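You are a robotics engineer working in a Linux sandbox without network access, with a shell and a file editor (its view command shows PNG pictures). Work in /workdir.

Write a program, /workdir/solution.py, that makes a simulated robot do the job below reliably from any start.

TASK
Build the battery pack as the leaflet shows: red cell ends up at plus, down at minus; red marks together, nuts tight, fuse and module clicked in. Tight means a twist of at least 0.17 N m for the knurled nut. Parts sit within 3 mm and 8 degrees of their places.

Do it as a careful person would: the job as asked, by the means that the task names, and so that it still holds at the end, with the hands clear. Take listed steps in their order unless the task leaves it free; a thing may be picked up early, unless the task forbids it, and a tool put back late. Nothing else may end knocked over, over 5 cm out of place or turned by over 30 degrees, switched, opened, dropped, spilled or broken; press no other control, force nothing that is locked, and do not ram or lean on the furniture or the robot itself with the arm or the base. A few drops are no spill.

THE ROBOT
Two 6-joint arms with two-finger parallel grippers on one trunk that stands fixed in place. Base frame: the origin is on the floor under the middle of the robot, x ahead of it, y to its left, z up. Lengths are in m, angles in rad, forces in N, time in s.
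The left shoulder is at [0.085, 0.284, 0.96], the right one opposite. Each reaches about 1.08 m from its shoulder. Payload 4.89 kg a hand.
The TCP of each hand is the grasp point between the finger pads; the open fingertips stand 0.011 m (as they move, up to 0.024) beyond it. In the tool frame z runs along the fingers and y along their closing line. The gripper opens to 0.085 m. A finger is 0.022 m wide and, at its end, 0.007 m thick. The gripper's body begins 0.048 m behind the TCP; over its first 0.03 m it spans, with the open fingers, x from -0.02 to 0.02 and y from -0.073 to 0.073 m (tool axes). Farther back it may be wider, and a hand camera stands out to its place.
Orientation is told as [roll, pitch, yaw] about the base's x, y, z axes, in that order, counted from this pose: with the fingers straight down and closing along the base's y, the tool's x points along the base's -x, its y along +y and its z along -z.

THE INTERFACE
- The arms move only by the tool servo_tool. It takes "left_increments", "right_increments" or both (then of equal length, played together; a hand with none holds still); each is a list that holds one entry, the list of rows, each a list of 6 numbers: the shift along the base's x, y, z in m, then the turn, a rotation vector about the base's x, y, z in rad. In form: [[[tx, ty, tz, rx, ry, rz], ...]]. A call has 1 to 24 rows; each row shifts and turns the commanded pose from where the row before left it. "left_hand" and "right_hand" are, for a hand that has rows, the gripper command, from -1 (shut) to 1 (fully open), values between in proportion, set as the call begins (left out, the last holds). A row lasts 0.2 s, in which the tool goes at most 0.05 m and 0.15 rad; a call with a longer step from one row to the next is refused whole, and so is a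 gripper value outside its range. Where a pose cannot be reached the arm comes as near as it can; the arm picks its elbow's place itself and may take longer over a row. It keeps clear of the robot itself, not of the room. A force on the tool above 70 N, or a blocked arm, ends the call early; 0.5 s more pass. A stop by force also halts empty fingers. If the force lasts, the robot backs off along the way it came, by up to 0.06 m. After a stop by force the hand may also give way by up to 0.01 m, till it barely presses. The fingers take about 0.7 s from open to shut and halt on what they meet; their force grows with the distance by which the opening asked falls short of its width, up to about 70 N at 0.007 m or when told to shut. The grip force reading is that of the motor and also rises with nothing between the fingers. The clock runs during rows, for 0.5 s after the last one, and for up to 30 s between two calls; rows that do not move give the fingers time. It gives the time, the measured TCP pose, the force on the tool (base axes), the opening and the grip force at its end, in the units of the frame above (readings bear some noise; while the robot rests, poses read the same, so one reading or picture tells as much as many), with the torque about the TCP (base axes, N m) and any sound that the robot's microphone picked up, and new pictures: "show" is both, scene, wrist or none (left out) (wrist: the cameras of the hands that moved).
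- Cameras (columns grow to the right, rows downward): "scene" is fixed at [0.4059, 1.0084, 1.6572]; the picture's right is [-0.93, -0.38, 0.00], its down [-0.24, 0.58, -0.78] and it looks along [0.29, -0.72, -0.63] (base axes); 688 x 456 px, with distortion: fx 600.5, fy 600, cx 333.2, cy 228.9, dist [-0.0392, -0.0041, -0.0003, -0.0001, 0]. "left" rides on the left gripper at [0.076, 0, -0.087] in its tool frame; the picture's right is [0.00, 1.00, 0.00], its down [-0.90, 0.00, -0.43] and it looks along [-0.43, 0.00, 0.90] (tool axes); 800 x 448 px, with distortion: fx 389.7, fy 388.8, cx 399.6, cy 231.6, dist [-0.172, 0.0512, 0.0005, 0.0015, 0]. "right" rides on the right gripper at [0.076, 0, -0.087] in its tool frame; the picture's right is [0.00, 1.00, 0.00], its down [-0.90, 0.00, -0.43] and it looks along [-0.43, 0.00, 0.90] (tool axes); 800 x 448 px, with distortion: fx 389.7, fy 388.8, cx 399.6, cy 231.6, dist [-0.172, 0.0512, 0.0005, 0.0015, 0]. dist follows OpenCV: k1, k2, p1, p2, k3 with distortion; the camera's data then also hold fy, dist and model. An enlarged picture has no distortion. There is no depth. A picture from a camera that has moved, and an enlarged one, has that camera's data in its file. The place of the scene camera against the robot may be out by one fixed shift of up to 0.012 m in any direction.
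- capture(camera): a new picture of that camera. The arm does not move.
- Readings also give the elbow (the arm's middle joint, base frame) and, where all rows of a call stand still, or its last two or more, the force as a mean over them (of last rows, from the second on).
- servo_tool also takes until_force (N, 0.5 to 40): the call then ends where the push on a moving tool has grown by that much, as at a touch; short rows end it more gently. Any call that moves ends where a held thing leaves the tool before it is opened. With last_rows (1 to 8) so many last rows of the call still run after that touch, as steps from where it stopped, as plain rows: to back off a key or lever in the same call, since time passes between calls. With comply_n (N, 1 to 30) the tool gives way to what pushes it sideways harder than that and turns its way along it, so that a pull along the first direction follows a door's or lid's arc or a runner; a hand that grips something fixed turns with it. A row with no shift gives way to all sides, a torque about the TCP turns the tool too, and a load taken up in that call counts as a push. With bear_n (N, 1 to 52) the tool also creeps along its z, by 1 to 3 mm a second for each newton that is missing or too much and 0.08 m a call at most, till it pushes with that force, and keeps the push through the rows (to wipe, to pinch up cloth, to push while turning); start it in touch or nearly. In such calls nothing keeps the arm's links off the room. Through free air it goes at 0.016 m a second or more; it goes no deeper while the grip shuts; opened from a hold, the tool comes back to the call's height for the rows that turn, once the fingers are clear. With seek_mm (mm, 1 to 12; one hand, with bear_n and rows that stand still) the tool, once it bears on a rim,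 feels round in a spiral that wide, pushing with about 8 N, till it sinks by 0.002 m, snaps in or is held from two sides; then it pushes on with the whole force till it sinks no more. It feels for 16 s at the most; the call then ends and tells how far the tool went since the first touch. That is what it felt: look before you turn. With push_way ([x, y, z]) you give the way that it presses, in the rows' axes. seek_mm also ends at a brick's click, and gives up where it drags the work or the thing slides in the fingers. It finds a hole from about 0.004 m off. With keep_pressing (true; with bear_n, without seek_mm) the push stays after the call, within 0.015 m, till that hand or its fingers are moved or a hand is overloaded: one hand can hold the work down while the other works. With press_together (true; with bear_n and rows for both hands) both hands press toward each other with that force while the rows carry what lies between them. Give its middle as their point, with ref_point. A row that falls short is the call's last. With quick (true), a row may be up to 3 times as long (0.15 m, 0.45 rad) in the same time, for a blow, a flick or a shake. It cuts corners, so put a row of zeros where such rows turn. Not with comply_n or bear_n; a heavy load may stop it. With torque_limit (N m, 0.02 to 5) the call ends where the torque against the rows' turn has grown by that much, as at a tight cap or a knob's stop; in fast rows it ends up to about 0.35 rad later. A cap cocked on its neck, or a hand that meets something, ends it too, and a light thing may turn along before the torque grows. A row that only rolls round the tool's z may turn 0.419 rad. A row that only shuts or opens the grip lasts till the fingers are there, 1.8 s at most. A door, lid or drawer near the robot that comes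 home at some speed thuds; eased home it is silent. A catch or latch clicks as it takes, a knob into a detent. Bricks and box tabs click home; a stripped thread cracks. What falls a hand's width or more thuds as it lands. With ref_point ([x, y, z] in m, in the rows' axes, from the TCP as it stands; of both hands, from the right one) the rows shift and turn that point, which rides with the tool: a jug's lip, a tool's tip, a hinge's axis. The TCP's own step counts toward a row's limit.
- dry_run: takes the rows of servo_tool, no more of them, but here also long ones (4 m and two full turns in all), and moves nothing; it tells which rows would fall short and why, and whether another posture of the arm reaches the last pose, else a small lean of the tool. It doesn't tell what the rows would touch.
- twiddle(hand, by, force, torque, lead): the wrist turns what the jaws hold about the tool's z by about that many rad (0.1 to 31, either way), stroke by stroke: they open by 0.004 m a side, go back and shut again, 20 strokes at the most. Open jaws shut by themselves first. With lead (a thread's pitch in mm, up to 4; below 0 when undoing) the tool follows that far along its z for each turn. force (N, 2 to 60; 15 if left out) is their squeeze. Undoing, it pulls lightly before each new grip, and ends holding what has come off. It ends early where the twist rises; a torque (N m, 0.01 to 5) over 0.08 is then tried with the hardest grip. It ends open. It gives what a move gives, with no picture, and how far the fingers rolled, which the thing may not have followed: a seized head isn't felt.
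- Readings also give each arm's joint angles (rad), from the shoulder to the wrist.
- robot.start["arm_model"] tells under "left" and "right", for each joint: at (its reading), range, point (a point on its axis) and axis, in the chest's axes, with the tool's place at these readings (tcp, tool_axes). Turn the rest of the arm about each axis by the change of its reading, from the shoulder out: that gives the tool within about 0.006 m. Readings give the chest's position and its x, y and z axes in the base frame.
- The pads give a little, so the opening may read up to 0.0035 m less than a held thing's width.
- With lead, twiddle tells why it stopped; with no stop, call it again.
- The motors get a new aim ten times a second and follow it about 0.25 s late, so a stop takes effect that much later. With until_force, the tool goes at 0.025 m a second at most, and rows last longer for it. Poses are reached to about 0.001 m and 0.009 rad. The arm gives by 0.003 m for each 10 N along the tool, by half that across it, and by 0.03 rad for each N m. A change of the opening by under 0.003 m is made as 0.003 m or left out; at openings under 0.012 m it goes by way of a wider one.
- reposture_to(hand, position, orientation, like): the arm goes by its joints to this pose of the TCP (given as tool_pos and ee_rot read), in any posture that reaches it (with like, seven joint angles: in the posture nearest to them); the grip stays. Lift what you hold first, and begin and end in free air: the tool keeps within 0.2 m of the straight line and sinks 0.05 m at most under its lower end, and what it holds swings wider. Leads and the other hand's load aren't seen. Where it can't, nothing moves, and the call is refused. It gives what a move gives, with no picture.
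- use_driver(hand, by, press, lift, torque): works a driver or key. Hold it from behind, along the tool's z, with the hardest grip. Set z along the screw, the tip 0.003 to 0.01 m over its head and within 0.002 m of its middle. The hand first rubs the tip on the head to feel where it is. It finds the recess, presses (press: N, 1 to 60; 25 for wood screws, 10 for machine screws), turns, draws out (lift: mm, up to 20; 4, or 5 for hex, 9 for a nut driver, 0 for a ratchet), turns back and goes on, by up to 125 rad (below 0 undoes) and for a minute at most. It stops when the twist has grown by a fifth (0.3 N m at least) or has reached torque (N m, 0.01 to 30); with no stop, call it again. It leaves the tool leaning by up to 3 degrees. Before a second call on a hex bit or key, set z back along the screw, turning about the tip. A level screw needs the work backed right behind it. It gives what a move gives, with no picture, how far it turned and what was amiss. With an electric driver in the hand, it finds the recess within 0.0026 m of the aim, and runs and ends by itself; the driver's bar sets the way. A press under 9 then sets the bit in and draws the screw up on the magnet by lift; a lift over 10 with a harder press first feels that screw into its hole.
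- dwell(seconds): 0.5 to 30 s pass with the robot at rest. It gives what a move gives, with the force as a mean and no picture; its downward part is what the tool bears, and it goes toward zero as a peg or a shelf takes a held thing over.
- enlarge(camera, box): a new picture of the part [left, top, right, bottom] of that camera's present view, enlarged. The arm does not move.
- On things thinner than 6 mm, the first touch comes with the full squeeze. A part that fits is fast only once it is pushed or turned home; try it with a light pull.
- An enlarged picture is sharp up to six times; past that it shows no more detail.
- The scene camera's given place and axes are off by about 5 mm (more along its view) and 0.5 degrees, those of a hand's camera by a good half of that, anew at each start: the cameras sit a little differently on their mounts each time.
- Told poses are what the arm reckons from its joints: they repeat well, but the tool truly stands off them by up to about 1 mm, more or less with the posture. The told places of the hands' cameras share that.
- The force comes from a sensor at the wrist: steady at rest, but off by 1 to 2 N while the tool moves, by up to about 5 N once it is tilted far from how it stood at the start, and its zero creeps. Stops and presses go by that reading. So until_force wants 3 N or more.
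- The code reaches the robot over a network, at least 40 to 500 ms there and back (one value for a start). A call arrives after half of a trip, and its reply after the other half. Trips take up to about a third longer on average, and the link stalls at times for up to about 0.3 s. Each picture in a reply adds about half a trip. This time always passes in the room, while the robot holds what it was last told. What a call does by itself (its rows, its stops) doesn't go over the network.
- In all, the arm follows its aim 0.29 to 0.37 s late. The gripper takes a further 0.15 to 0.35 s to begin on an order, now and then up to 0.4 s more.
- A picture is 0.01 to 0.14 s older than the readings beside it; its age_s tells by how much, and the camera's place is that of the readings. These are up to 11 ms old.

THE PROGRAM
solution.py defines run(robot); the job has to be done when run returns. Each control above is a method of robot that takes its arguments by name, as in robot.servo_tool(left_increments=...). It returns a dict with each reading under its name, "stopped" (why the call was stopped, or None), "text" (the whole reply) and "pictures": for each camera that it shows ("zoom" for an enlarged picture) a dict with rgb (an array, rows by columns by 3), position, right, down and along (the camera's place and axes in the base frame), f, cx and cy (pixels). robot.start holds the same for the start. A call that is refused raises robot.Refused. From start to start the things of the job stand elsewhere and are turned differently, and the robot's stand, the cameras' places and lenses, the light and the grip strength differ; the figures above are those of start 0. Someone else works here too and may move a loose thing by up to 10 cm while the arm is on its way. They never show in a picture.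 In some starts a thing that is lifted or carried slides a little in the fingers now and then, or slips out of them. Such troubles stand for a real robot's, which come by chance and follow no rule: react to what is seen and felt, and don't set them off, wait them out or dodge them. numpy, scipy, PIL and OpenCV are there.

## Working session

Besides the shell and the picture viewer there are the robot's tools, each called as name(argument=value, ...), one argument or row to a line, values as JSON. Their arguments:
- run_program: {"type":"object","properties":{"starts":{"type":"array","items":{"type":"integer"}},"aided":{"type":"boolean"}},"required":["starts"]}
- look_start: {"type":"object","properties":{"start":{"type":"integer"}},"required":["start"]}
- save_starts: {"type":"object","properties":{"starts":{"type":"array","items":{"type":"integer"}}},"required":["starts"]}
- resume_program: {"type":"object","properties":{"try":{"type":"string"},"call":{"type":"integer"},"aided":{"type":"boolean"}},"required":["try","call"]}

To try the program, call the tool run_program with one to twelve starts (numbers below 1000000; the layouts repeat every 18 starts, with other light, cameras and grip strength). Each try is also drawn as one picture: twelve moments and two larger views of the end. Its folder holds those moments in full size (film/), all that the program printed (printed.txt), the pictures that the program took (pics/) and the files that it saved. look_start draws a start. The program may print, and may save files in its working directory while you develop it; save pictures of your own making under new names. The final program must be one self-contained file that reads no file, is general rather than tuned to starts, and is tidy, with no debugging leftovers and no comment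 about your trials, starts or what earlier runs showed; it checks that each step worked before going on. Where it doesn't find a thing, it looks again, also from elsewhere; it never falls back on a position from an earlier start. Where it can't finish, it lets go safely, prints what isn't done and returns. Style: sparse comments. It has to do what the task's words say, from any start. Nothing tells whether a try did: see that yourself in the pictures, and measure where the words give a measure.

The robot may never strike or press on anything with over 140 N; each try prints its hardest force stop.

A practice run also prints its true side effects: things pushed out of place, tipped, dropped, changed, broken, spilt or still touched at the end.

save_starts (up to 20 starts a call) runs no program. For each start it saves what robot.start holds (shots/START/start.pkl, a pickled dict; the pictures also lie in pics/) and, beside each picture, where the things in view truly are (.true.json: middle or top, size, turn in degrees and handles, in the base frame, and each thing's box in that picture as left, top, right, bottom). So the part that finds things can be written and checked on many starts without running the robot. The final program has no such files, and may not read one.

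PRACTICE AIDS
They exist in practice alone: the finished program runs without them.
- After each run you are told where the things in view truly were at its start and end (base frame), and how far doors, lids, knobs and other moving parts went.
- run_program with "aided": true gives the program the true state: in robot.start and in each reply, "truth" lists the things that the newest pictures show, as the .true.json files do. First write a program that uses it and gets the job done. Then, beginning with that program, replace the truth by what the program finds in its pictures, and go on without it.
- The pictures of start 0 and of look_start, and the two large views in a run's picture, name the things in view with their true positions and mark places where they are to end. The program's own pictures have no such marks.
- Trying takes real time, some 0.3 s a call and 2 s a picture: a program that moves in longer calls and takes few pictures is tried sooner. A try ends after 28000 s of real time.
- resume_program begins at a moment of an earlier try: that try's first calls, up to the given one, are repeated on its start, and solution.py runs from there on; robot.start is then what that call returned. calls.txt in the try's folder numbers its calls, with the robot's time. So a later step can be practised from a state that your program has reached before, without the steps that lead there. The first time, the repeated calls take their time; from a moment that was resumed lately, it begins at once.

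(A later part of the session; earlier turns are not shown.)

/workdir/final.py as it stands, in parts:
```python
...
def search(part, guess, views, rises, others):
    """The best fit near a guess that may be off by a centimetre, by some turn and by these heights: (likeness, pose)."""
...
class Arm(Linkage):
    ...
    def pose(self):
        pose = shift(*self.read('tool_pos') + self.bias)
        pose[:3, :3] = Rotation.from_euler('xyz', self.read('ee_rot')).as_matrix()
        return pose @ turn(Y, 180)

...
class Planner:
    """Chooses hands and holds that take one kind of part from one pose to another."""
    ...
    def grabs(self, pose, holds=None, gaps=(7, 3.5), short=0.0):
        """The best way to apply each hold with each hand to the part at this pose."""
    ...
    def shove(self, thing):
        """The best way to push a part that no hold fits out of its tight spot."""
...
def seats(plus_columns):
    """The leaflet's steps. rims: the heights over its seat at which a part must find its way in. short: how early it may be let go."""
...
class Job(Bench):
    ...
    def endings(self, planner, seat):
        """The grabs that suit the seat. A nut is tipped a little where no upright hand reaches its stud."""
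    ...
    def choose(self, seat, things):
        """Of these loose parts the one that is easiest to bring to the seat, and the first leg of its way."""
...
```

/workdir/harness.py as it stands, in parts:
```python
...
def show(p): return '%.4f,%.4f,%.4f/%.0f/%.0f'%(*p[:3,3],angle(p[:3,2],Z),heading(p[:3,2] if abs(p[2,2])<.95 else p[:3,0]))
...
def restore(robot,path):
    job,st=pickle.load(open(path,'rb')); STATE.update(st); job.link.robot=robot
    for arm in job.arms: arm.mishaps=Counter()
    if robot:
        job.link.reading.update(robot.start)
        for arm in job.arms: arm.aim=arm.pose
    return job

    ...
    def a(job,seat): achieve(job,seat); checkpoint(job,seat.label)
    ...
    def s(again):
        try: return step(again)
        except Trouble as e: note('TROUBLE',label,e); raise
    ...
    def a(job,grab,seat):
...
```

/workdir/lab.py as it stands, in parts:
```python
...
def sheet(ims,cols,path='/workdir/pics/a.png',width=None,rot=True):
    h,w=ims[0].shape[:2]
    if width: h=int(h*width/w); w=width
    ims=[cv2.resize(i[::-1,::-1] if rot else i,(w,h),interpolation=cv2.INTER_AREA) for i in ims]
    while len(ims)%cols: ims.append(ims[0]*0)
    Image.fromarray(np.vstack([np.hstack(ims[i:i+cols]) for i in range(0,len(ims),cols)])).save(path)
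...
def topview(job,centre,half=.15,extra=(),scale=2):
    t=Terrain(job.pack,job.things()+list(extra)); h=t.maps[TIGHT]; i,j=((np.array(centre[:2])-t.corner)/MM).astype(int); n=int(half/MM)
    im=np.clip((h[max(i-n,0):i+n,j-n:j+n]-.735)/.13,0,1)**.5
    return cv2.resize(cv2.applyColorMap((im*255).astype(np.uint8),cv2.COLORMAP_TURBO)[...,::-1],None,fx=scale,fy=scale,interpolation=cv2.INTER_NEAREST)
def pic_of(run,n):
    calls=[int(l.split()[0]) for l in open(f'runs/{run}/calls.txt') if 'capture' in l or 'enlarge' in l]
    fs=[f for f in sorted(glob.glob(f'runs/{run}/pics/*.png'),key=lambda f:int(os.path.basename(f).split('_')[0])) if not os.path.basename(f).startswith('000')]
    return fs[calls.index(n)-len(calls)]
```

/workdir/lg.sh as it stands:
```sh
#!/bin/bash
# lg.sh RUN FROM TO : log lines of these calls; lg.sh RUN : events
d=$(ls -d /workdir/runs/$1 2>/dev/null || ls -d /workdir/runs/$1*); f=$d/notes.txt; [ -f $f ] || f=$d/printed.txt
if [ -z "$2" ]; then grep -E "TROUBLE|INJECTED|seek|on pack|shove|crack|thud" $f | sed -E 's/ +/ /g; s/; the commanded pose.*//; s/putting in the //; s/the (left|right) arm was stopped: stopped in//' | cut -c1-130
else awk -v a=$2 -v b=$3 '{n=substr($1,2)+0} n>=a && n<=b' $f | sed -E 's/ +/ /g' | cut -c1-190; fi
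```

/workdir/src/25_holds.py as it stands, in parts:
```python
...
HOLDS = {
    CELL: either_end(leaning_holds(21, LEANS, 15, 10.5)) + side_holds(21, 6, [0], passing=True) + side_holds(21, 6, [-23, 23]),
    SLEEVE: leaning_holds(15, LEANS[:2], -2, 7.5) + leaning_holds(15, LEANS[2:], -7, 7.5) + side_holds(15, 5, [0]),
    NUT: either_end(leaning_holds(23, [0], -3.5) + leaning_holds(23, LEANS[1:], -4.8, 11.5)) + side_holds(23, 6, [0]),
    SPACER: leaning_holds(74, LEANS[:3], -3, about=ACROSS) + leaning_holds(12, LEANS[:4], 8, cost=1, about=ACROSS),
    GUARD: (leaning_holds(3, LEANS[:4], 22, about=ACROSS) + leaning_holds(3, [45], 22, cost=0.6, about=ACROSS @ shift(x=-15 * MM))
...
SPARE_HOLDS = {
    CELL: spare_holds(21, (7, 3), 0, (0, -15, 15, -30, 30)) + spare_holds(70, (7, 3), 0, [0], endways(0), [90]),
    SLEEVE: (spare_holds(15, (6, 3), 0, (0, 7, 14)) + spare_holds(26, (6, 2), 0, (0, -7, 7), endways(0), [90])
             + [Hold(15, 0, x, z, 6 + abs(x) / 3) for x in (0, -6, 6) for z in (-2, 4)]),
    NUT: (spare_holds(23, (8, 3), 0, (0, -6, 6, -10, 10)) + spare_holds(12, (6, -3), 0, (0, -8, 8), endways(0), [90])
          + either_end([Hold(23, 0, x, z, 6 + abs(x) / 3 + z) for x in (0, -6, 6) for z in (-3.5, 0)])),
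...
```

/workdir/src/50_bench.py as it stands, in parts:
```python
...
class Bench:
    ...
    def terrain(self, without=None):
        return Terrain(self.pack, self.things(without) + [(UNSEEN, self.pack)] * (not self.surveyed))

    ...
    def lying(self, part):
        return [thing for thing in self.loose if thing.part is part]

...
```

View /workdir/pics/a.png

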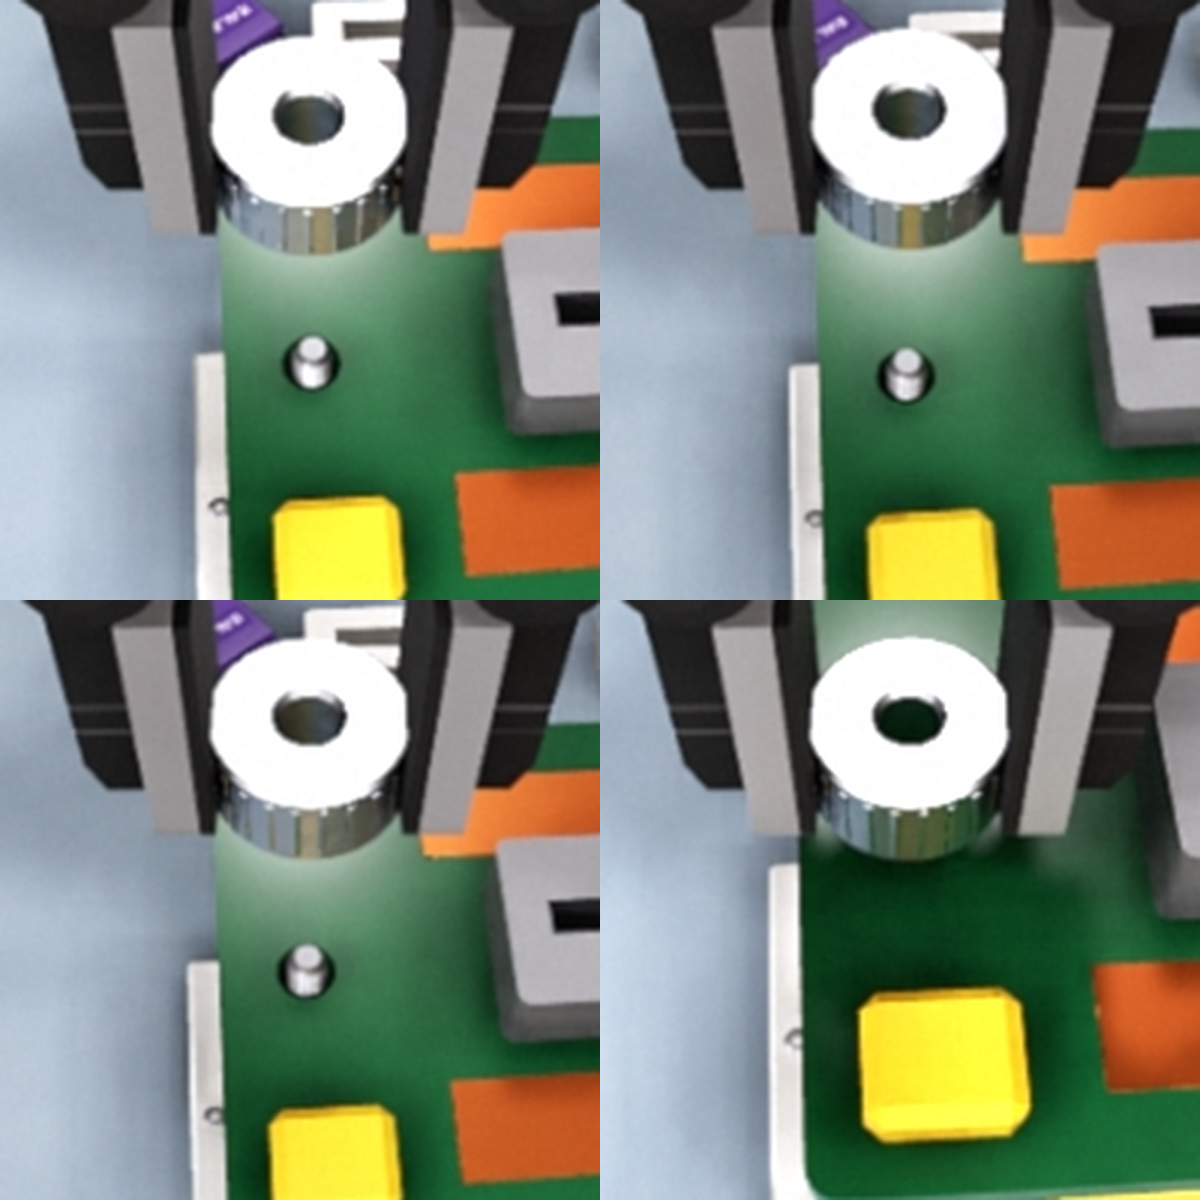

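```bash
cd /workdir && grep -l "askew" runs/*/notes.txt runs/*/printed.txt 2>/dev/null | sed 's/runs.//' | tr '\n' ' '; echo; grep -B1 "nut sits askew" runs/*/notes.txt | sed -E 's/ +/ /g' | cut -c1-170; python3 - <<'E'
import glob,re
import numpy as np
vals=[]
for f in sorted(glob.glob('/workdir/runs/0[3-5]*/notes.txt')):
    cur=None
    for l in open(f):
        m=re.search(r'plan (\w+)',l)
        if m: cur=m.group(1)
        if 'regard' in l and cur=='nut':
            n=[float(x) for x in re.findall(r'-?\d+\.\d*',l.split('regard')[1])]
            vals.append((f.split('/')[3],l.split()[0],n))
print(len(vals))
for r,c,n in vals:
    if abs(n[5])>50 or abs(n[4])>60: print(r,c,n)
E
```

```text
052_start180/notes.txt 052_start180/printed.txt 
runs/052_start180/notes.txt-[494 1141s] regard 0.69 [ -2. 1.9 1.1 -25.5 -138. -1.8]
runs/052_start180/notes.txt:[494 1141s] TROUBLE putting in the nut at y -68 the nut sits askew in the fingers
--
runs/052_start180/notes.txt-[538 1241s] regard 0.86 [ -2.1 1.9 0.8 -26. -141.1 -1.8]
runs/052_start180/notes.txt:[538 1241s] TROUBLE putting in the nut at y -68 the nut sits askew in the fingers
125
040_start102 [582 [0.93, -0.6, -1.3, 7.6, 0.2, 209.4, -0.1]
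047_start138 [642 [0.85, -2.7, -0.6, 0.6, -1.0, -79.2, -0.0]
047_start143 [525 [0.86, -0.8, -1.9, -0.2, 25.4, -78.5, 1.0]
048_start126 [493 [0.72, -0.7, 0.8, -1.8, 0.6, -436.5, -0.1]
048_start126 [506 [0.79, 1.6, -1.0, -0.0, -0.1, -79.9, -0.0]
048_start134 [504 [0.84, -0.3, 0.1, -0.1, -0.1, -79.3, 0.0]
052_start180 [423 [0.77, -2.5, 1.3, 1.0, -0.3, -78.1, -0.0]
052_start180 [494 [0.69, -2.0, 1.9, 1.1, -25.5, -138.0, -1.8]
052_start180 [538 [0.86, -2.1, 1.9, 0.8, -26.0, -141.1, -1.8]
052_start180 [588 [0.83, 0.1, -0.1, -0.3, 0.0, -79.9, 0.0]
```

```bash
cd /workdir && grep -E "survey \(" runs/052_start190/notes.txt | sed -E 's/ +/ /g' | grep -oE "^\[[0-9]+|\(fuse [^)]*\)" | tr '\n' ' '; echo; ./lg.sh 052_start190 610 680 | grep -E "plan|TROUBLE|set down|confirm"; ls runs/052_start190 | head -50; cat src/45_plan.py; cat lab.py
```

```text
[52 (fuse 0.6783,0.2723,0.7553/90/-124) [427 (fuse 0.6787,0.2723,0.7552/90/-124) [602 (fuse 0.6785,0.2720,0.7554/90/-124) 
[612 1301s] set down [ 0.3 -0.2 0.3 2.4 -1.6 3.6]
[615 1304s] confirm fuse 0.90 [ -0.6 -0.3 0. -10.1 -0.7 8.8]
[615 1304s] plan fuse 0.7494,-0.1804,0.7555/90/-89 1.16 ((right 30 43 0.00) (right 30 35 1.60)) False
[617 1310s] confirm fuse 0.89 [0. 0.4 0. 1. 0.1 4.1]
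[639 1358s] plan module 0.6785,-0.1236,0.7561/90/135 16.60 ((right 65 48 0.20) (right 65 48 0.00)) 0.6796,-0.1500,0.7561/90/-90
[641 1364s] confirm module 0.90 [ 0.6 0.1 0. 2.9 -0.9 -4.3]
[649 1383s] set down [ 0.1 0.3 -0.8 -1.7 -0.1 -2.1]
[652 1386s] confirm module 0.84 [-0.3 -0.7 0. 5.6 -1.1 7. ]
[652 1386s] plan module 0.6795,-0.1504,0.7562/90/-90 1.35 ((right 30 48 0.00) (right 30 40 4.90)) False
[655 1394s] confirm module 0.97 [-0.1 -0.9 -0. -4.7 0.8 -5.5]
calls.txt
ck120.pkl
ck141.pkl
ck161.pkl
ck198.pkl
ck234.pkl
ck251.pkl
ck268.pkl
ck285.pkl
ck30.pkl
ck306.pkl
ck327.pkl
ck353.pkl
ck382.pkl
ck402.pkl
ck503.pkl
ck579.pkl
ck639.pkl
ck678.pkl
ck85.pkl
film
film.png
fits
notes.txt
pics
printed.txt
solution.py


# ---------------------------------------------------------------- planning

Grab = namedtuple('Grab', 'cost arm hold twin opening short')
Meeting = namedtuple('Meeting', 'pose twin')
Leg = namedtuple('Leg', 'cost grabs goal')
Shove = namedtuple('Shove', 'cost arm bearing start end')
HOVER, HEADROOM = 0.055, 0.014
MISHAP_COST, HANDOVER_COST, RELAY_COST, BLIND_COST = 1.5, 4.0, 8.0, 14.0
PASSING_GAP = 8


def squared_up(part, pose):
    """For a round part, the like pose whose y axis is level."""
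    if not part.round:
        return pose
    axis = pose[:3, 2]
    if abs(axis[2]) > 0.999:
        return frame(pose[:3, 3], X, Z * np.sign(axis[2]))
    return frame(pose[:3, 3], np.cross(np.cross(Z, axis), axis), axis)


class Planner:
    """Chooses hands and holds that take one kind of part from one pose to another."""

    def __init__(self, part, arms, pack, terrain):
        self.part, self.arms, self.pack, self.terrain = part, arms, pack, terrain
        self.meetings = {}

    def clearance(self, tool, hold, gaps, short):
        """(cost, opening, height lost) of the best way to fit the fingers in here."""
        ways = []
        for rank, gap in enumerate(gaps):
            opening = min(round(hold.width + 2 * gap), OPEN)
            points = apply(tool, hand_cloud(opening, round(hold.width)))
            for margin, cost in ((ROOMY, 0), (TIGHT, 1.2)):
                lost = self.terrain.rise(points, margin) + 0.6 * MM
                if lost <= short:
                    ways.append((cost + 0.6 * rank + max(lost, 0) * 60, opening, max(lost, 0)))
            if ways and min(ways)[0] < 0.6:
                break
        return min(ways, default=None)

    def grabs(self, pose, holds=None, gaps=(7, 3.5), short=0.0):
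        """The best way to apply each hold with each hand to the part at this pose."""
        found = {}
        twins = np.array(self.part.twins)
        lift = max(HOVER, self.terrain.rise(apply(pose, self.part.cloud), WIDE) + HEADROOM)
        for hold in holds or HOLDS[self.part]:
            tools = pose @ twins @ hold.pose
            downward = (tools[:, 2, 2] < -0.42) & (np.abs(tools[:, 2, 1]) < 0.3)
            if not downward.any():
                continue
            fits = functools.cache(lambda k: self.clearance(tools[k], hold, gaps, short))
            for arm in self.arms:
                joints, strain = arm.solve(tools)
                costs = np.where(downward, np.maximum(strain, arm.solve(raised(tools, lift))[1]), np.inf)
                costs += (1 + tools[:, 2, 2]) + 4 * np.abs(tools[:, 2, 1]) + hold.cost / 2 + MISHAP_COST * max(arm.mishaps[hold] - 1, 0)
                best = np.inf
                for k in np.argsort(costs):
                    if costs[k] >= best:
                        break
                    if fits(k) and costs[k] + fits(k)[0] < best and self.terrain.rise(skin(arm.chain(joints[k])[1]), WIDE) < -0.01:
                        clear = self.terrain.rise(apply(tools[k], hand_cloud(OPEN, round(hold.width))), WIDE) + HEADROOM
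                        if clear < lift or np.isfinite(arm.solve(raised(tools[k], clear))[1]):
                            best = costs[k] + fits(k)[0]
                            found[arm, hold] = Grab(best, arm, hold, twins[k], *fits(k)[1:])
        return found

    def meeting(self, giver, taker):
        """Where the part is best passed between two grabs, the hands coming from above and from their own sides."""
        key = giver.arm, giver.hold, taker.hold
        if key not in self.meetings:
            self.meetings[key] = None
            best = 0
            for twin in self.part.twins[::6 if self.part.round else 1]:
                tools = giver.hold.pose, twin @ taker.hold.pose
                room = hands_apart(tools, [round(grab.hold.width + 2 * PASSING_GAP) for grab in (giver, taker)])
                ways = tools[0][:3, 2], tools[1][:3, 2]
                if room <= best or not 80 < angle(*ways) < 140:
                    continue
                lie = frame(np.zeros(3), Y, -Z) @ inverse(frame(np.zeros(3), giver.arm.side * (ways[1] - ways[0]), ways[0] + ways[1]))
                for height, (x, y) in itertools.product((0.115, 0.15), ((-0.04, 0.1), (-0.09, 0.04), (-0.14, -0.05))):
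                    pose = shift(*self.pack[:3, 3] + (x, y, height)) @ lie
                    if all(self.roomy(grab.arm, pose @ tool) for grab, tool in zip((giver, taker), tools)):
                        best, self.meetings[key] = room, Meeting(pose, twin)
                        break
        return self.meetings[key]

    def roomy(self, arm, tool):
        joints, strain = arm.solve(np.array([tool, tool @ shift(z=-0.08)]))
        points = np.vstack([apply(tool, hand_cloud(40, 40)), skin(arm.chain(joints[0])[1])])
        return strain.max() < 0.8 and self.terrain.rise(points, WIDE) < -HEADROOM

    def link(self, start, end, goal):
        """The cheapest leg from the grabs at the start to those at the goal, by way of the other hand if need be."""
        legs = [Leg(start[key].cost + end[key].cost, (start[key], end[key]), goal) for key in start if key in end]
        passing = [Grab(0, arm, hold, np.eye(4), 0, 0) for arm in self.arms for hold in HOLDS[self.part] if hold.passing]
        for first, last in itertools.product(start.values(), end.values()) if passing else ():
            cost = first.cost + last.cost + HANDOVER_COST
            if first.arm is last.arm:
                legs += [Leg(cost + HANDOVER_COST / 2, (first, middle, last), goal) for middle in passing if middle.arm is not first.arm]
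            elif first.hold.passing or last.hold.passing:
                legs.append(Leg(cost, (first, last), goal))
        for leg in sorted(legs, key=lambda leg: leg.cost):
            if all(a.arm is b.arm or self.meeting(a, b) for a, b in zip(leg.grabs, leg.grabs[1:])):
                return leg

    def free_spots(self, near, least, count):
        """The most open spots of the mat that have at least this much room."""
        spots = apply(self.pack, np.array(grid_of(range(-150, 180, 10), range(-350, 351, 10), [MAT])) * MM)
        flat = np.abs(self.terrain.maps[TIGHT] - spots[0, 2]) < 2 * MM
        room = cv2.distanceTransform(flat.astype(np.uint8), cv2.DIST_L2, 5)[tuple(((spots[:, :2] - self.terrain.corner) / MM).astype(int).T)] * MM
        worth = np.where(room > least, np.minimum(room, min(self.part.radius, 0.06) + 0.03), -np.inf)
        worth -= 0.03 * np.linalg.norm(spots - near, axis=1) + np.interp(spots[:, 0], (0.75, 0.9, 1.0), (0, 0.015, 0.08))
        for _ in range(count):
            if np.isfinite(worth.max()):
                spot = spots[worth.argmax()]
                worth[np.linalg.norm(spots - spot, axis=1) < 0.07] = -np.inf
                yield spot

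    def free_poses(self, near):
        """Ways to set the part down on open stretches of the mat."""
        for spot, lie in itertools.product(self.free_spots(near, min(self.part.radius, 0.06) + 0.004, 5), self.part.settings):
            for yaw in [0] if self.part.round and abs(lie[2, 2]) > 0.9 else range(0, 360, 30):
                pose = shift(*spot) @ turn(Z, yaw) @ lie
                if self.terrain.rise(apply(pose, self.part.cloud), ROOMY) < 2 * MM:
                    yield pose

    def unloadings(self, arm):
        """(cost, tool pose) of the ways to set down what this hand holds: as the part should lie, or else just as it hangs."""
        held, cloud = arm.pose @ arm.grasp, arm.cloud()
        for pose in self.free_poses(held[:3, 3]):
            yield from ((grab.cost, pose @ grab.twin @ inverse(arm.grasp)) for grab in self.grabs(pose, [arm.hold]).values())
        for (rank, spot), yaw in itertools.product(enumerate(self.free_spots(held[:3, 3], 0.015, 14)), range(0, 360, 45)):
            tool = shift(*spot) @ turn(Z, yaw) @ shift(*-held[:3, 3]) @ arm.pose
            tool = raised(tool, self.terrain.rise(apply(tool, cloud), ROOMY))
            fall = apply(tool @ arm.grasp, self.part.cloud)[:, 2].min() - spot[2]
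            strain = arm.solve(np.array([tool, raised(tool, HOVER)]))[1].max()
            if np.isfinite(strain):
                yield RELAY_COST + rank / 4 + 200 * fall + strain, tool

    def relay(self, start, end, near):
        """The first leg of the cheapest way that sets the part down once or twice."""
        holds = dict.fromkeys(HOLDS[self.part] + [grab.hold for grab in sorted(start.values(), key=lambda grab: grab.cost)[:6]])
        stops = [(pose, grabs) for pose in self.free_poses(near) if (grabs := self.grabs(pose, holds, (7,)))]
        into = [(leg, grabs) for pose, grabs in stops if (leg := self.link(start, grabs, pose))]
        onward = [(leg.cost, grabs) for _, grabs in stops if (leg := self.link(grabs, end, None))]
        ways = [(first.cost + cost, first) for first, grabs in into for cost, others in onward if grabs is others]
        if not ways:
            ways = [(first.cost + grabs[key].cost + others[key].cost + cost + RELAY_COST, first)
                    for first, grabs in into for cost, others in onward for key in grabs if key in others]
        cost, first = min(ways, key=lambda way: way[0], default=(0, None))
        return first and first._replace(cost=cost + RELAY_COST)

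    def pushers(self, cloud, bearing, length):
        """The ways to push these points that far along the ground with the shut fingertips."""
        way, middle = turn(Z, bearing)[:3, 0], cloud.mean(0)
        ground = self.terrain.height(middle, TIGHT)
        for yaw, lean in [*itertools.product(range(0, 360, 90), (0, 20, -20)), (0, 40)]:
            tool = pointing(middle, bearing + yaw, lean) @ shift(z=-fingertip(0))
            points = apply(tool, hand_cloud(0, 0))
            step = Z * (ground + 2.5 * MM - points[:, 2].min())
            low = points[points[:, 2] + step[2] < cloud[:, 2].max() + 2 * MM]
            step += way * ((cloud @ way).min() - (low @ way).max() - 3 * MM)
            if all(self.terrain.rise(points + step + way * along, TIGHT) < -MM for along in np.linspace(0, length, 5)):
                start, end = shift(*step) @ tool, shift(*step + way * length) @ tool
                for arm in self.arms:
                    strain = arm.solve(np.array([start, end, raised(start, HOVER), raised(end, HOVER)]))[1].max()
                    if np.isfinite(strain):
                        yield Shove(strain + abs(lean) / 20 + (yaw % 180 > 0) / 2 + RELAY_COST * arm.mishaps[bearing], arm, bearing, start, end)

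    def shove(self, thing):
        """The best way to push a part that no hold fits out of its tight spot."""
        cloud, pose = apply(thing.pose, self.part.cloud), thing.as_gripped
        core = cloud - (cloud - cloud.mean(0)) * (0.2, 0.2, 0)
        shoves = []
        for bearing, length in itertools.product(range(0, 360, 15), (0.02, 0.04, 0.07)):
            way = turn(Z, bearing)[:3, 0] * length
            if all(abs(self.terrain.rise(core + way * share, TIGHT)) < 4 * MM for share in np.linspace(0.1, 1, 10)):
                for shove in sorted(self.pushers(cloud, bearing, length), key=lambda shove: shove.cost)[:1]:
                    ends = [self.grabs(nudge(pose, np.r_[way, 0, 0, yaw]), None, (7,), 1.2 * MM) for yaw in (-0.5, 0, 0.5)]
                    shoves.append(shove._replace(cost=shove.cost - 20 * length - 2 * sum(len(grabs) ** 0.5 for grabs in ends)))
        return min(shoves, key=lambda shove: shove.cost, default=None)


def hands_apart(tools, openings):
    """The room between the bodies of two hands; none if their fingers meet."""
    clouds = [hand_cloud(opening, opening - 2 * PASSING_GAP)[::2] for opening in openings]
    room = np.inf
    for mine, theirs in ((0, 1), (1, 0)):
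        gaps = cKDTree(apply(tools[theirs], clouds[theirs])).query(apply(tools[mine], clouds[mine]), distance_upper_bound=0.06)[0]
        room = min(room, gaps[clouds[mine][:, 2] < -0.048].min(), 0.06) * (gaps.min() > 0.003)
    return room
import pickle, glob, json, sys, time
from harness import *
from PIL import Image
from scipy.optimize import least_squares
np.set_printoptions(precision=4,suppress=True,linewidth=200)
def draw(view, items, scale=1):
    im=cv2.resize(view.rgb,None,fx=scale,fy=scale,interpolation=cv2.INTER_CUBIC)
    for pieces,pose in items:
        pts,n,i=outline(pieces,pose,view)
        if len(pts):
            for u,v in (view.project(apply(pose,pts))+.5)*scale-.5:
                cv2.circle(im,(int(u*16),int(v*16)),16,(0,255,255),-1,cv2.LINE_AA,4)
    return im
def sheet(ims,cols,path='/workdir/pics/a.png',width=None,rot=True):
    h,w=ims[0].shape[:2]
    if width: h=int(h*width/w); w=width
    ims=[cv2.resize(i[::-1,::-1] if rot else i,(w,h),interpolation=cv2.INTER_AREA) for i in ims]
    while len(ims)%cols: ims.append(ims[0]*0)
    Image.fromarray(np.vstack([np.hstack(ims[i:i+cols]) for i in range(0,len(ims),cols)])).save(path)
def bundle(build, dims, pose, hv, corr, free_cam=True, free_pose=(0,1,2,3,4,5), reaches=(5,4,3,2,1.5,1,.7,.5,.5)):
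    """dims dict refined along with pose and camera corrections"""
    names=list(dims); hands=sorted({h for h,v in hv}) if free_cam else []
    for reach in reaches:
        pieces=build(**dims)
        for h,v in hv: v.pose=v.told@corr[h]
        found=[match(pieces,pose,v,reach*MM) for h,v in hv]
        # derivative of contour points wrt dims through nearest vertices
        dP=[]
        for n in names:
            p2=build(**{**dims,n:dims[n]+1e-2}); row=[]
            for f in found:
                D=np.zeros_like(f[0])
                for i in np.unique(f[4]):
                    m=f[4]==i; V=pieces[i].points; dV=(p2[i].points-V)/1e-2
                    A=np.c_[V,np.ones(len(V))]; coef=np.linalg.lstsq(A,dV,rcond=1e-9)[0]
                    D[m]=np.c_[f[0][m],np.ones(m.sum())]@coef
                row.append(D)
            dP.append(row)
        fp=list(free_pose)
        def unpack(x):
            s=np.zeros(6); s[fp]=x[:len(fp)]*1e-3
            c={h:corr[h]@nudge(np.eye(4),x[len(fp)+6*i:len(fp)+6*i+6]*1e-3) for i,h in enumerate(hands)}
            return nudge(pose,s),{**corr,**c},x[len(fp)+6*len(hands):]
        def res(x):
            P,c,dd=unpack(x); o=[]
            for k,((h,v),f) in enumerate(zip(hv,found)):
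                pts=f[0]+sum(d*dP[j][k] for j,d in enumerate(dd)) if len(dd) else f[0]
                o.append(misses(P,v,(pts,f[1],f[2]),v.told@c[h])*f[3]/MM)
            return np.concatenate(o+[x*0.02])
        r=least_squares(res,np.zeros(len(fp)+6*len(hands)+len(names)),loss='cauchy',f_scale=max(reach*.2,.12),max_nfev=15)
        pose,corr,dd=unpack(r.x); dims={n:dims[n]+d for n,d in zip(names,dd)}
    for h,v in hv: v.pose=v.told@corr[h]
    print('median miss mm',np.median(np.abs(r.fun)).round(3),'pos',pose[:3,3],'rot',np.degrees(Rotation.from_matrix(pose[:3,:3]).as_rotvec()).round(2),{n:round(float(d),2) for n,d in dims.items()})
    return dims,pose,corr
def shape(build,dims,items,reaches=(1.5,1,.7,.5,.4,.4),prior=.3):
    """items: [(views,pose)] each with a free pose; dims shared"""
    names=list(dims); poses=[p for v,p in items]
    for reach in reaches:
        pieces=build(**dims); found=[[match(pieces,p,v,reach*MM) for v in vs] for (vs,_),p in zip(items,poses)]
        def deriv(n,f):
            p2=build(**{**dims,n:dims[n]+1e-2}); D=np.zeros_like(f[0])
            for i in np.unique(f[4]):
                m=f[4]==i; V=pieces[i].points; dV=(p2[i].points-V)/1e-2
                D[m]=np.c_[f[0][m],np.ones(m.sum())]@np.linalg.lstsq(np.c_[V,np.ones(len(V))],dV,rcond=1e-9)[0]
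            return D
        dP=[[np.array([deriv(n,f) for n in names]) for f in fs] for fs in found]
        def res(x):
            o=[]
            for k,((vs,_),p) in enumerate(zip(items,poses)):
                P=nudge(p,x[len(names)+6*k:][:6]*1e-3*[1,1,1,20,20,20])
                for v,f,D in zip(vs,found[k],dP[k]): o.append(misses(P,v,(f[0]+np.tensordot(x[:len(names)],D,1),f[1],f[2]))*f[3]/MM)
            return np.concatenate(o+[x*prior*.3])
        r=least_squares(res,np.zeros(len(names)+6*len(items)),loss='cauchy',f_scale=max(reach*.2,.08),max_nfev=12)
        dims={n:dims[n]+d for n,d in zip(names,r.x)}; poses=[nudge(p,r.x[len(names)+6*k:][:6]*1e-3*[1,1,1,20,20,20]) for k,p in enumerate(poses)]
    print('median',np.median(np.abs(r.fun)).round(3),{n:round(float(d),2) for n,d in dims.items()},[(between(a[1],p)/MM) for a,p in zip(items,poses)])
    return dims,poses
def load_view(path,arm,opening):
    """a picture of a run, as the arm would have made it: (view, tool pose)"""
    pic=json.load(open(path+'.json')); pic=pic.get('camera',pic) if isinstance(pic.get('camera'),dict) else pic
    pic['rgb']=np.array(Image.open(path+'.png').convert('RGB')); pic['position']=np.array(pic['position'])+arm.bias
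    for k in('right','along','down'): pic[k]=np.array(pic[k])
    v=View(pic,arm.correction); tool=v.told@inverse(arm.mount); v.blockers=[(finger_pieces(opening*MM),tool)]
    return v,tool
def last_ck(run,built=None):
    for c in sorted(glob.glob(f'runs/{run}/ck*.pkl'),key=lambda f:int(f.split('ck')[-1][:-4]))[::-1]:
        job=restore(None,c)
        if built is None or len(job.built)==built: return job
def topview(job,centre,half=.15,extra=(),scale=2):
    t=Terrain(job.pack,job.things()+list(extra)); h=t.maps[TIGHT]; i,j=((np.array(centre[:2])-t.corner)/MM).astype(int); n=int(half/MM)
    im=np.clip((h[max(i-n,0):i+n,j-n:j+n]-.735)/.13,0,1)**.5
    return cv2.resize(cv2.applyColorMap((im*255).astype(np.uint8),cv2.COLORMAP_TURBO)[...,::-1],None,fx=scale,fy=scale,interpolation=cv2.INTER_NEAREST)
def pic_of(run,n):
    calls=[int(l.split()[0]) for l in open(f'runs/{run}/calls.txt') if 'capture' in l or 'enlarge' in l]
    fs=[f for f in sorted(glob.glob(f'runs/{run}/pics/*.png'),key=lambda f:int(os.path.basename(f).split('_')[0])) if not os.path.basename(f).startswith('000')]
    return fs[calls.index(n)-len(calls)]
```

```bash
cd /workdir && cat > t70.py <<'E'
from lab import *
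job=restore(None,'runs/052_start190/ck579.pkl')
seat=seats(job.plus_columns)[len(job.built)]
print(seat.label,[ (t.part.name,show(t.pose)) for t in job.loose])
th=job.lying(FUSE)[0]
im=topview(job,th.pose[:3,3],.12,scale=3)
Image.fromarray(im[::-1,::-1]).save('pics/a.png')
pl=Planner(FUSE,job.arms,job.pack,job.terrain(th))
for spare in (0,1):
    g=pl.grabs(th.as_gripped,HOLDS[FUSE]+SPARE_HOLDS[FUSE]*spare,(7,3.5,2)[:2+spare],1.2*MM)
    print(spare,[(a.name,h.lean,round(h.width),round(x.cost,2),x.opening) for (a,h),x in g.items()])
e=job.endings(pl,seat); print('end',[(a.name,h.lean,round(x.cost,2)) for (a,h),x in e.items()])
t=time.time(); c=job.choose(seat,[th]); print(c and c[0].cost,time.time()-t)
t=time.time(); s=pl.shove(th); print(s and s.cost,time.time()-t)
E
python3 t70.py; cat src/25_holds.py
```

```text
fuse [('fuse', '0.6787,0.2723,0.7552/90/-124'), ('module', '0.6790,-0.1236,0.7560/90/135')]
0 []
1 []
end [('left', 30, np.float64(0.44)), ('right', 30, np.float64(0.43)), ('left', 30, np.float64(0.68)), ('right', 30, np.float64(0.69)), ('left', 45, np.float64(14.84)), ('right', 45, np.float64(14.84)), ('left', 45, np.float64(1.1)), ('right', 45, np.float64(1.12)), ('left', 60, np.float64(15.3)), ('right', 60, np.float64(15.29)), ('left', 60, np.float64(1.63)), ('right', 60, np.float64(1.65))]
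None 0.6186313629150391
None 0.0334172248840332


@functools.cache
def hand_cloud(opening, shut_to):
    boxes = gripper_boxes(opening * MM, shut_to * MM)
    points = [surface([box(*(corners / MM).T)], 4 * MM) for corners in boxes]
    return np.vstack(points).astype(np.float32)


class Hold:
    """A way to hold a part: the tool's pose in its frame, leaning about the closing line."""

    def __init__(self, width, lean, x, z, cost=0.0, over=False, about=np.eye(4), passing=False):
        self.width, self.lean, self.passing = width, lean, passing
        self.cost = cost + (lean / 60) ** 2 * (not passing)
        self.pose = (about @ shift(x * MM, 0, z * MM) @ turn(Y, 180 - lean) @ turn(Z, 180 * over)
                     @ shift(z=-fingertip(width * MM)))


def leaning_holds(width, leans, low, half=np.inf, cost=0.0, about=np.eye(4)):
    """Holds whose pads reach down to low along the part's axis, and less than half past that axis."""
    holds = []
    for lean in leans:
        sin, cos = np.sin(np.radians(lean)), np.cos(np.radians(lean))
        x = 6 * sin if lean < 40 else min(6 * sin, half - 1.3 - 11 * cos)
        holds += [Hold(width, lean, x, low + 11 * abs(sin), cost, over, about) for over in (False, True)]
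    return holds


def side_holds(width, x, heights, cost=1.0, passing=False):
    return [Hold(width, 90, x, z, cost + abs(z) / 50, over, passing=passing) for z in heights for over in (False, True)]


def blade_holds(width, half, middle):
    holds = side_holds(width, half - 1.3, [middle - 3])
    for lean, over in itertools.product((30, 45, 60), (False, True)):
        sin, cos = np.sin(np.radians(lean)), np.cos(np.radians(lean))
        holds.append(Hold(width, lean, half - 1.1 - 11 * cos, middle + (lean - 45) / 5 - 11 * sin, 0, over))
    return holds


def edge_holds(corners, cost, passing=False):
    """A lying guard's edges are bevelled: only the corner of a leaning pad gets low enough to bite."""
    holds = []
    for corner, lean, over in itertools.product(corners, (30, 45), (False, True)):
        sin, cos = np.sin(np.radians(lean)), np.cos(np.radians(lean))
        holds.append(Hold(70, lean, corner + 11 * cos, 11 * sin - 1.8, cost, over, turn(Y, 90) @ ACROSS, passing))
    return holds


def spare_holds(width, depths, middle, offsets, about=np.eye(4), leans=(90, 65, 115, 45, 135)):
    """Shallow, slanting or off-centre holds on a lying part: good enough to get it out of a tight spot."""
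    holds = []
    for lean, (rank, x), offset, over in itertools.product(leans, enumerate(depths), offsets, (False, True)):
        cos = np.cos(np.radians(lean))
        cost = 6 + 3 * rank + abs(offset) / 3 + 2 * abs(cos) - (lean / 60) ** 2
        holds += [Hold(width, lean, x - 11 * abs(cos), middle + offset - 12 * cos, cost, over, about)] if not rank or lean == 90 else []
    return holds


def endways(middle):
    return shift(z=middle * MM) @ turn(X, 90)


def mirrored(hold):
    other = copy.copy(hold)
    other.pose = FLIPPED @ hold.pose
    return other


def either_end(holds):
    return holds + [mirrored(hold) for hold in holds]


ACROSS, FLIPPED = turn(Z, 90), turn(X, 180)
LEANS = 0, 15, 30, 45, 60
HOLDS = {
    CELL: either_end(leaning_holds(21, LEANS, 15, 10.5)) + side_holds(21, 6, [0], passing=True) + side_holds(21, 6, [-23, 23]),
    SLEEVE: leaning_holds(15, LEANS[:2], -2, 7.5) + leaning_holds(15, LEANS[2:], -7, 7.5) + side_holds(15, 5, [0]),
    NUT: either_end(leaning_holds(23, [0], -3.5) + leaning_holds(23, LEANS[1:], -4.8, 11.5)) + side_holds(23, 6, [0]),
    SPACER: leaning_holds(74, LEANS[:3], -3, about=ACROSS) + leaning_holds(12, LEANS[:4], 8, cost=1, about=ACROSS),
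    GUARD: (leaning_holds(3, LEANS[:4], 22, about=ACROSS) + leaning_holds(3, [45], 22, cost=0.6, about=ACROSS @ shift(x=-15 * MM))
            + edge_holds([-34], 1, True)),
    PLATE: leaning_holds(28.4, (0, 15, -15, 30, -30, 45, -45), 7, about=ACROSS),
    FUSE: blade_holds(29, 5, 13),
    MODULE: blade_holds(34, 6, 27),
}
SPARE_HOLDS = {
    CELL: spare_holds(21, (7, 3), 0, (0, -15, 15, -30, 30)) + spare_holds(70, (7, 3), 0, [0], endways(0), [90]),
    SLEEVE: (spare_holds(15, (6, 3), 0, (0, 7, 14)) + spare_holds(26, (6, 2), 0, (0, -7, 7), endways(0), [90])
             + [Hold(15, 0, x, z, 6 + abs(x) / 3) for x in (0, -6, 6) for z in (-2, 4)]),
    NUT: (spare_holds(23, (8, 3), 0, (0, -6, 6, -10, 10)) + spare_holds(12, (6, -3), 0, (0, -8, 8), endways(0), [90])
          + either_end([Hold(23, 0, x, z, 6 + abs(x) / 3 + z) for x in (0, -6, 6) for z in (-3.5, 0)])),
    SPACER: [],
    GUARD: edge_holds((-44, -22, -10, 2, 14, 26, 38), 7),
    PLATE: [],
    FUSE: spare_holds(29, (3.7, 0.2), 10.5, (0, -6, 6, -12, 12)) + spare_holds(33, [3.7], 0, (0, -6, 6, -12, 12), endways(4.5)),
    MODULE: spare_holds(34, (4.7, 0.5), 20, (0, -7, 7, -14, 14)) + spare_holds(44, [4.7], 0, (0, -7, 7, -14, 14), endways(10)),
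}
```

View /workdir/runs/052_start190/film.png

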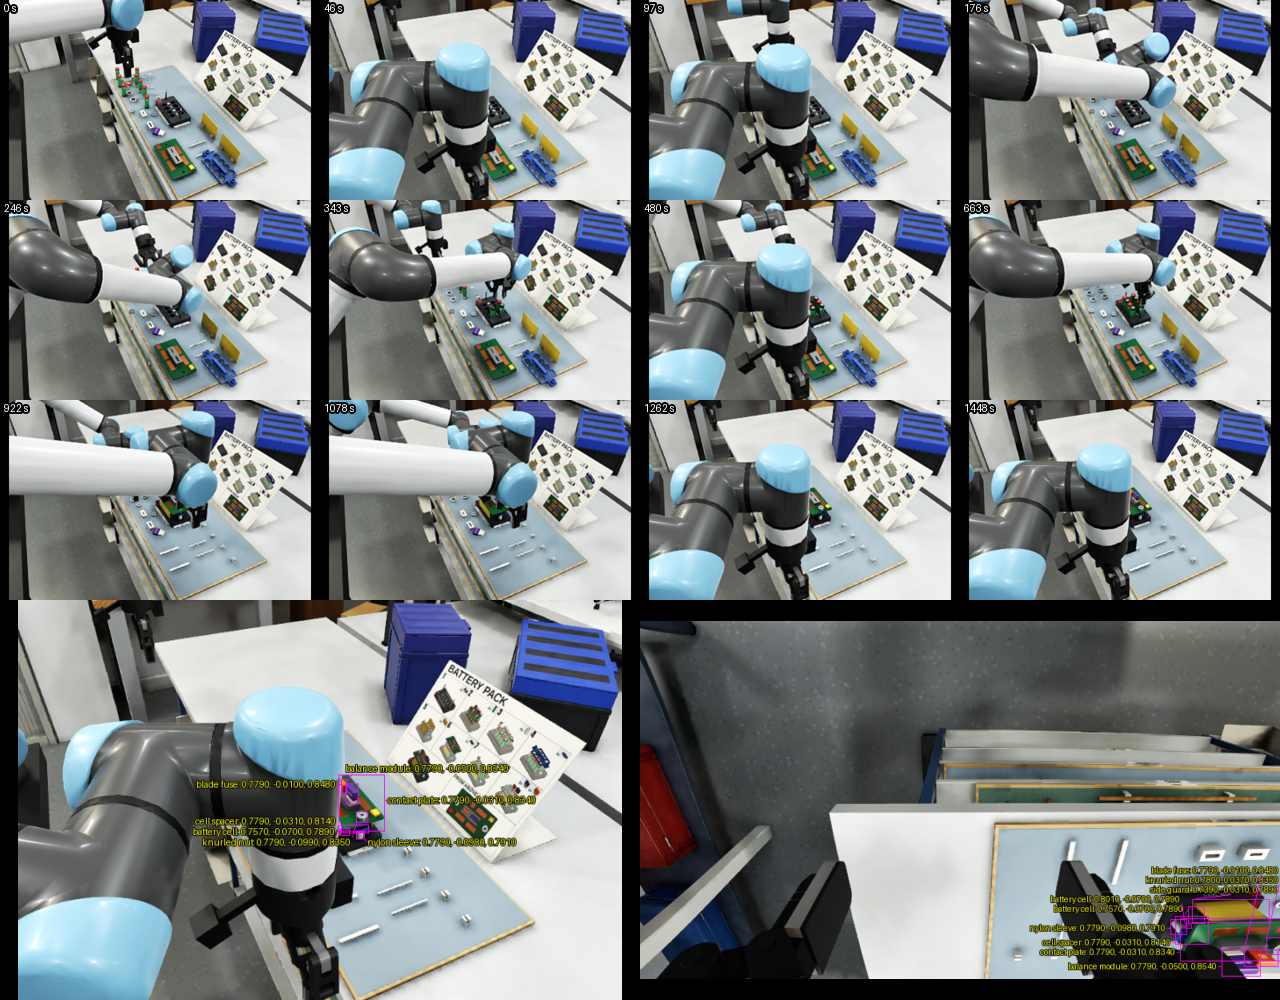

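View /workdir/pics/a.png

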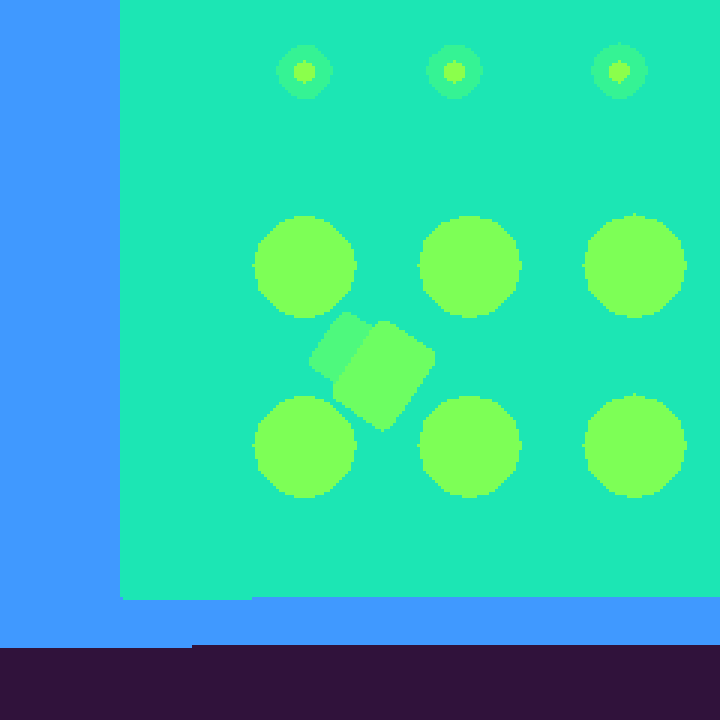

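```bash
cd /workdir && python3 - <<'E'
from lab import *
im=np.array(Image.open(pic_of('052_start190',604)).convert('RGB'))
im2=np.array(Image.open('runs/052_start190/pics/000_left.png').convert('RGB'))
sheet([im,im2],1,path='pics/b.png',width=900)
E
grep -n "FITTINGS" -A12 src/20_parts.py | head -40; sed -n '/^class Terrain/,$p' src/38_reach.py
```

```text
108:FITTINGS = Part('fittings', fitting_pieces())
109-HOLDER = Part('holder', holder_pieces(), [rest(-MAT)], (),
110-              [('red', grid_of((-34, -26), (65, 75), [0])), ('dark', grid_of((-34, 0, 34), (-75, -58, 56), [0])),
111-               ('light', grid_of([0], COLUMNS, [0]))])
112-CELL = Part('cell', [rod(0, 0, 10.85, (25.5, 34), 'red', 0.8), rod(0, 0, 10.7, (-26.4, 25.5), 'green'), rod(0, 0, 10.7, (-34.8, -26.4), 'any', 0.8),
113-                     rod(0, 0, 4, (34, 35)), disc(0, 0, 4, 35.1, 'light'), disc(0, 0, 7.8, -35.2, 'light', -Z)],
114-            [rest(35), rest(10.5, 90), rest(35, 180)], [rest(35), rest(10.5, 90), rest(35, 180)],
115-            [('cell', grid_of([0], [0], (20, 8, -8, -20))), ('red', circle(0, 0, 6.5, 32, 6))], ROUND, True)
116-SLEEVE = Part('sleeve', bored(7.5, 13, 4.3), [rest(13), rest(7.5, 90)], [rest(13), rest(7.5, 90)], (), ROUND_AND_OVER, True)
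117-NUT = Part('nut', bored(11.5, 6, 4.1), [rest(6), rest(11.5, 90), rest(10, 22), rest(10, 42)], [rest(6), rest(11.5, 90), rest(6, 180)], (), ROUND, True)
118-SPACER = Part('spacer', spacer_pieces(), [rest(6)], [rest(0)],
119-              [('blue', grid_of([0], (-76, -50, -25, 0, 25, 50, 76), [6]) + grid_of((-32, 32), (-52, -26, 0, 26, 52), [6])),
120-               ('not blue', grid_of((-22, 22), (-68, -39, -13, 13, 39, 68), [6]))], HALF_TURN)
class Terrain:
    """The heights of everything on the bench, on a millimetre grid, widened by a margin."""

    def __init__(self, pack, things):
        self.corner = pack[:2, 3] - (0.35, 0.75)
        heights = np.full((700, 1500), pack[2, 3] - 0.1, np.float32)
        solids = [apply(pose, piece.points) for pieces, pose in [(ROOM, pack), *things] for piece in pieces if piece.planes is not None]
        for points in sorted(solids, key=lambda points: points[:, 2].max()):
            spots = np.rint((points[:, :2] - self.corner)[:, ::-1] / MM * 16).astype(np.int32)
            cv2.fillConvexPoly(heights, cv2.convexHull(spots), float(points[:, 2].max()), shift=4)
        self.maps = {margin: cv2.dilate(heights, cv2.getStructuringElement(cv2.MORPH_ELLIPSE, (2 * margin + 1,) * 2))
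                     for margin in (TIGHT, ROOMY, WIDE)}

    def height(self, points, margin):
        spots = np.clip(((points[..., :2] - self.corner) / MM + 0.5).astype(int), 0, (699, 1499))
        return self.maps[margin][spots[..., 0], spots[..., 1]]

    def rise(self, points, margin):
        """How far the points must go up to be clear; below zero, how far they may come down."""
        return float((self.height(points, margin) - points[:, 2]).max())
```

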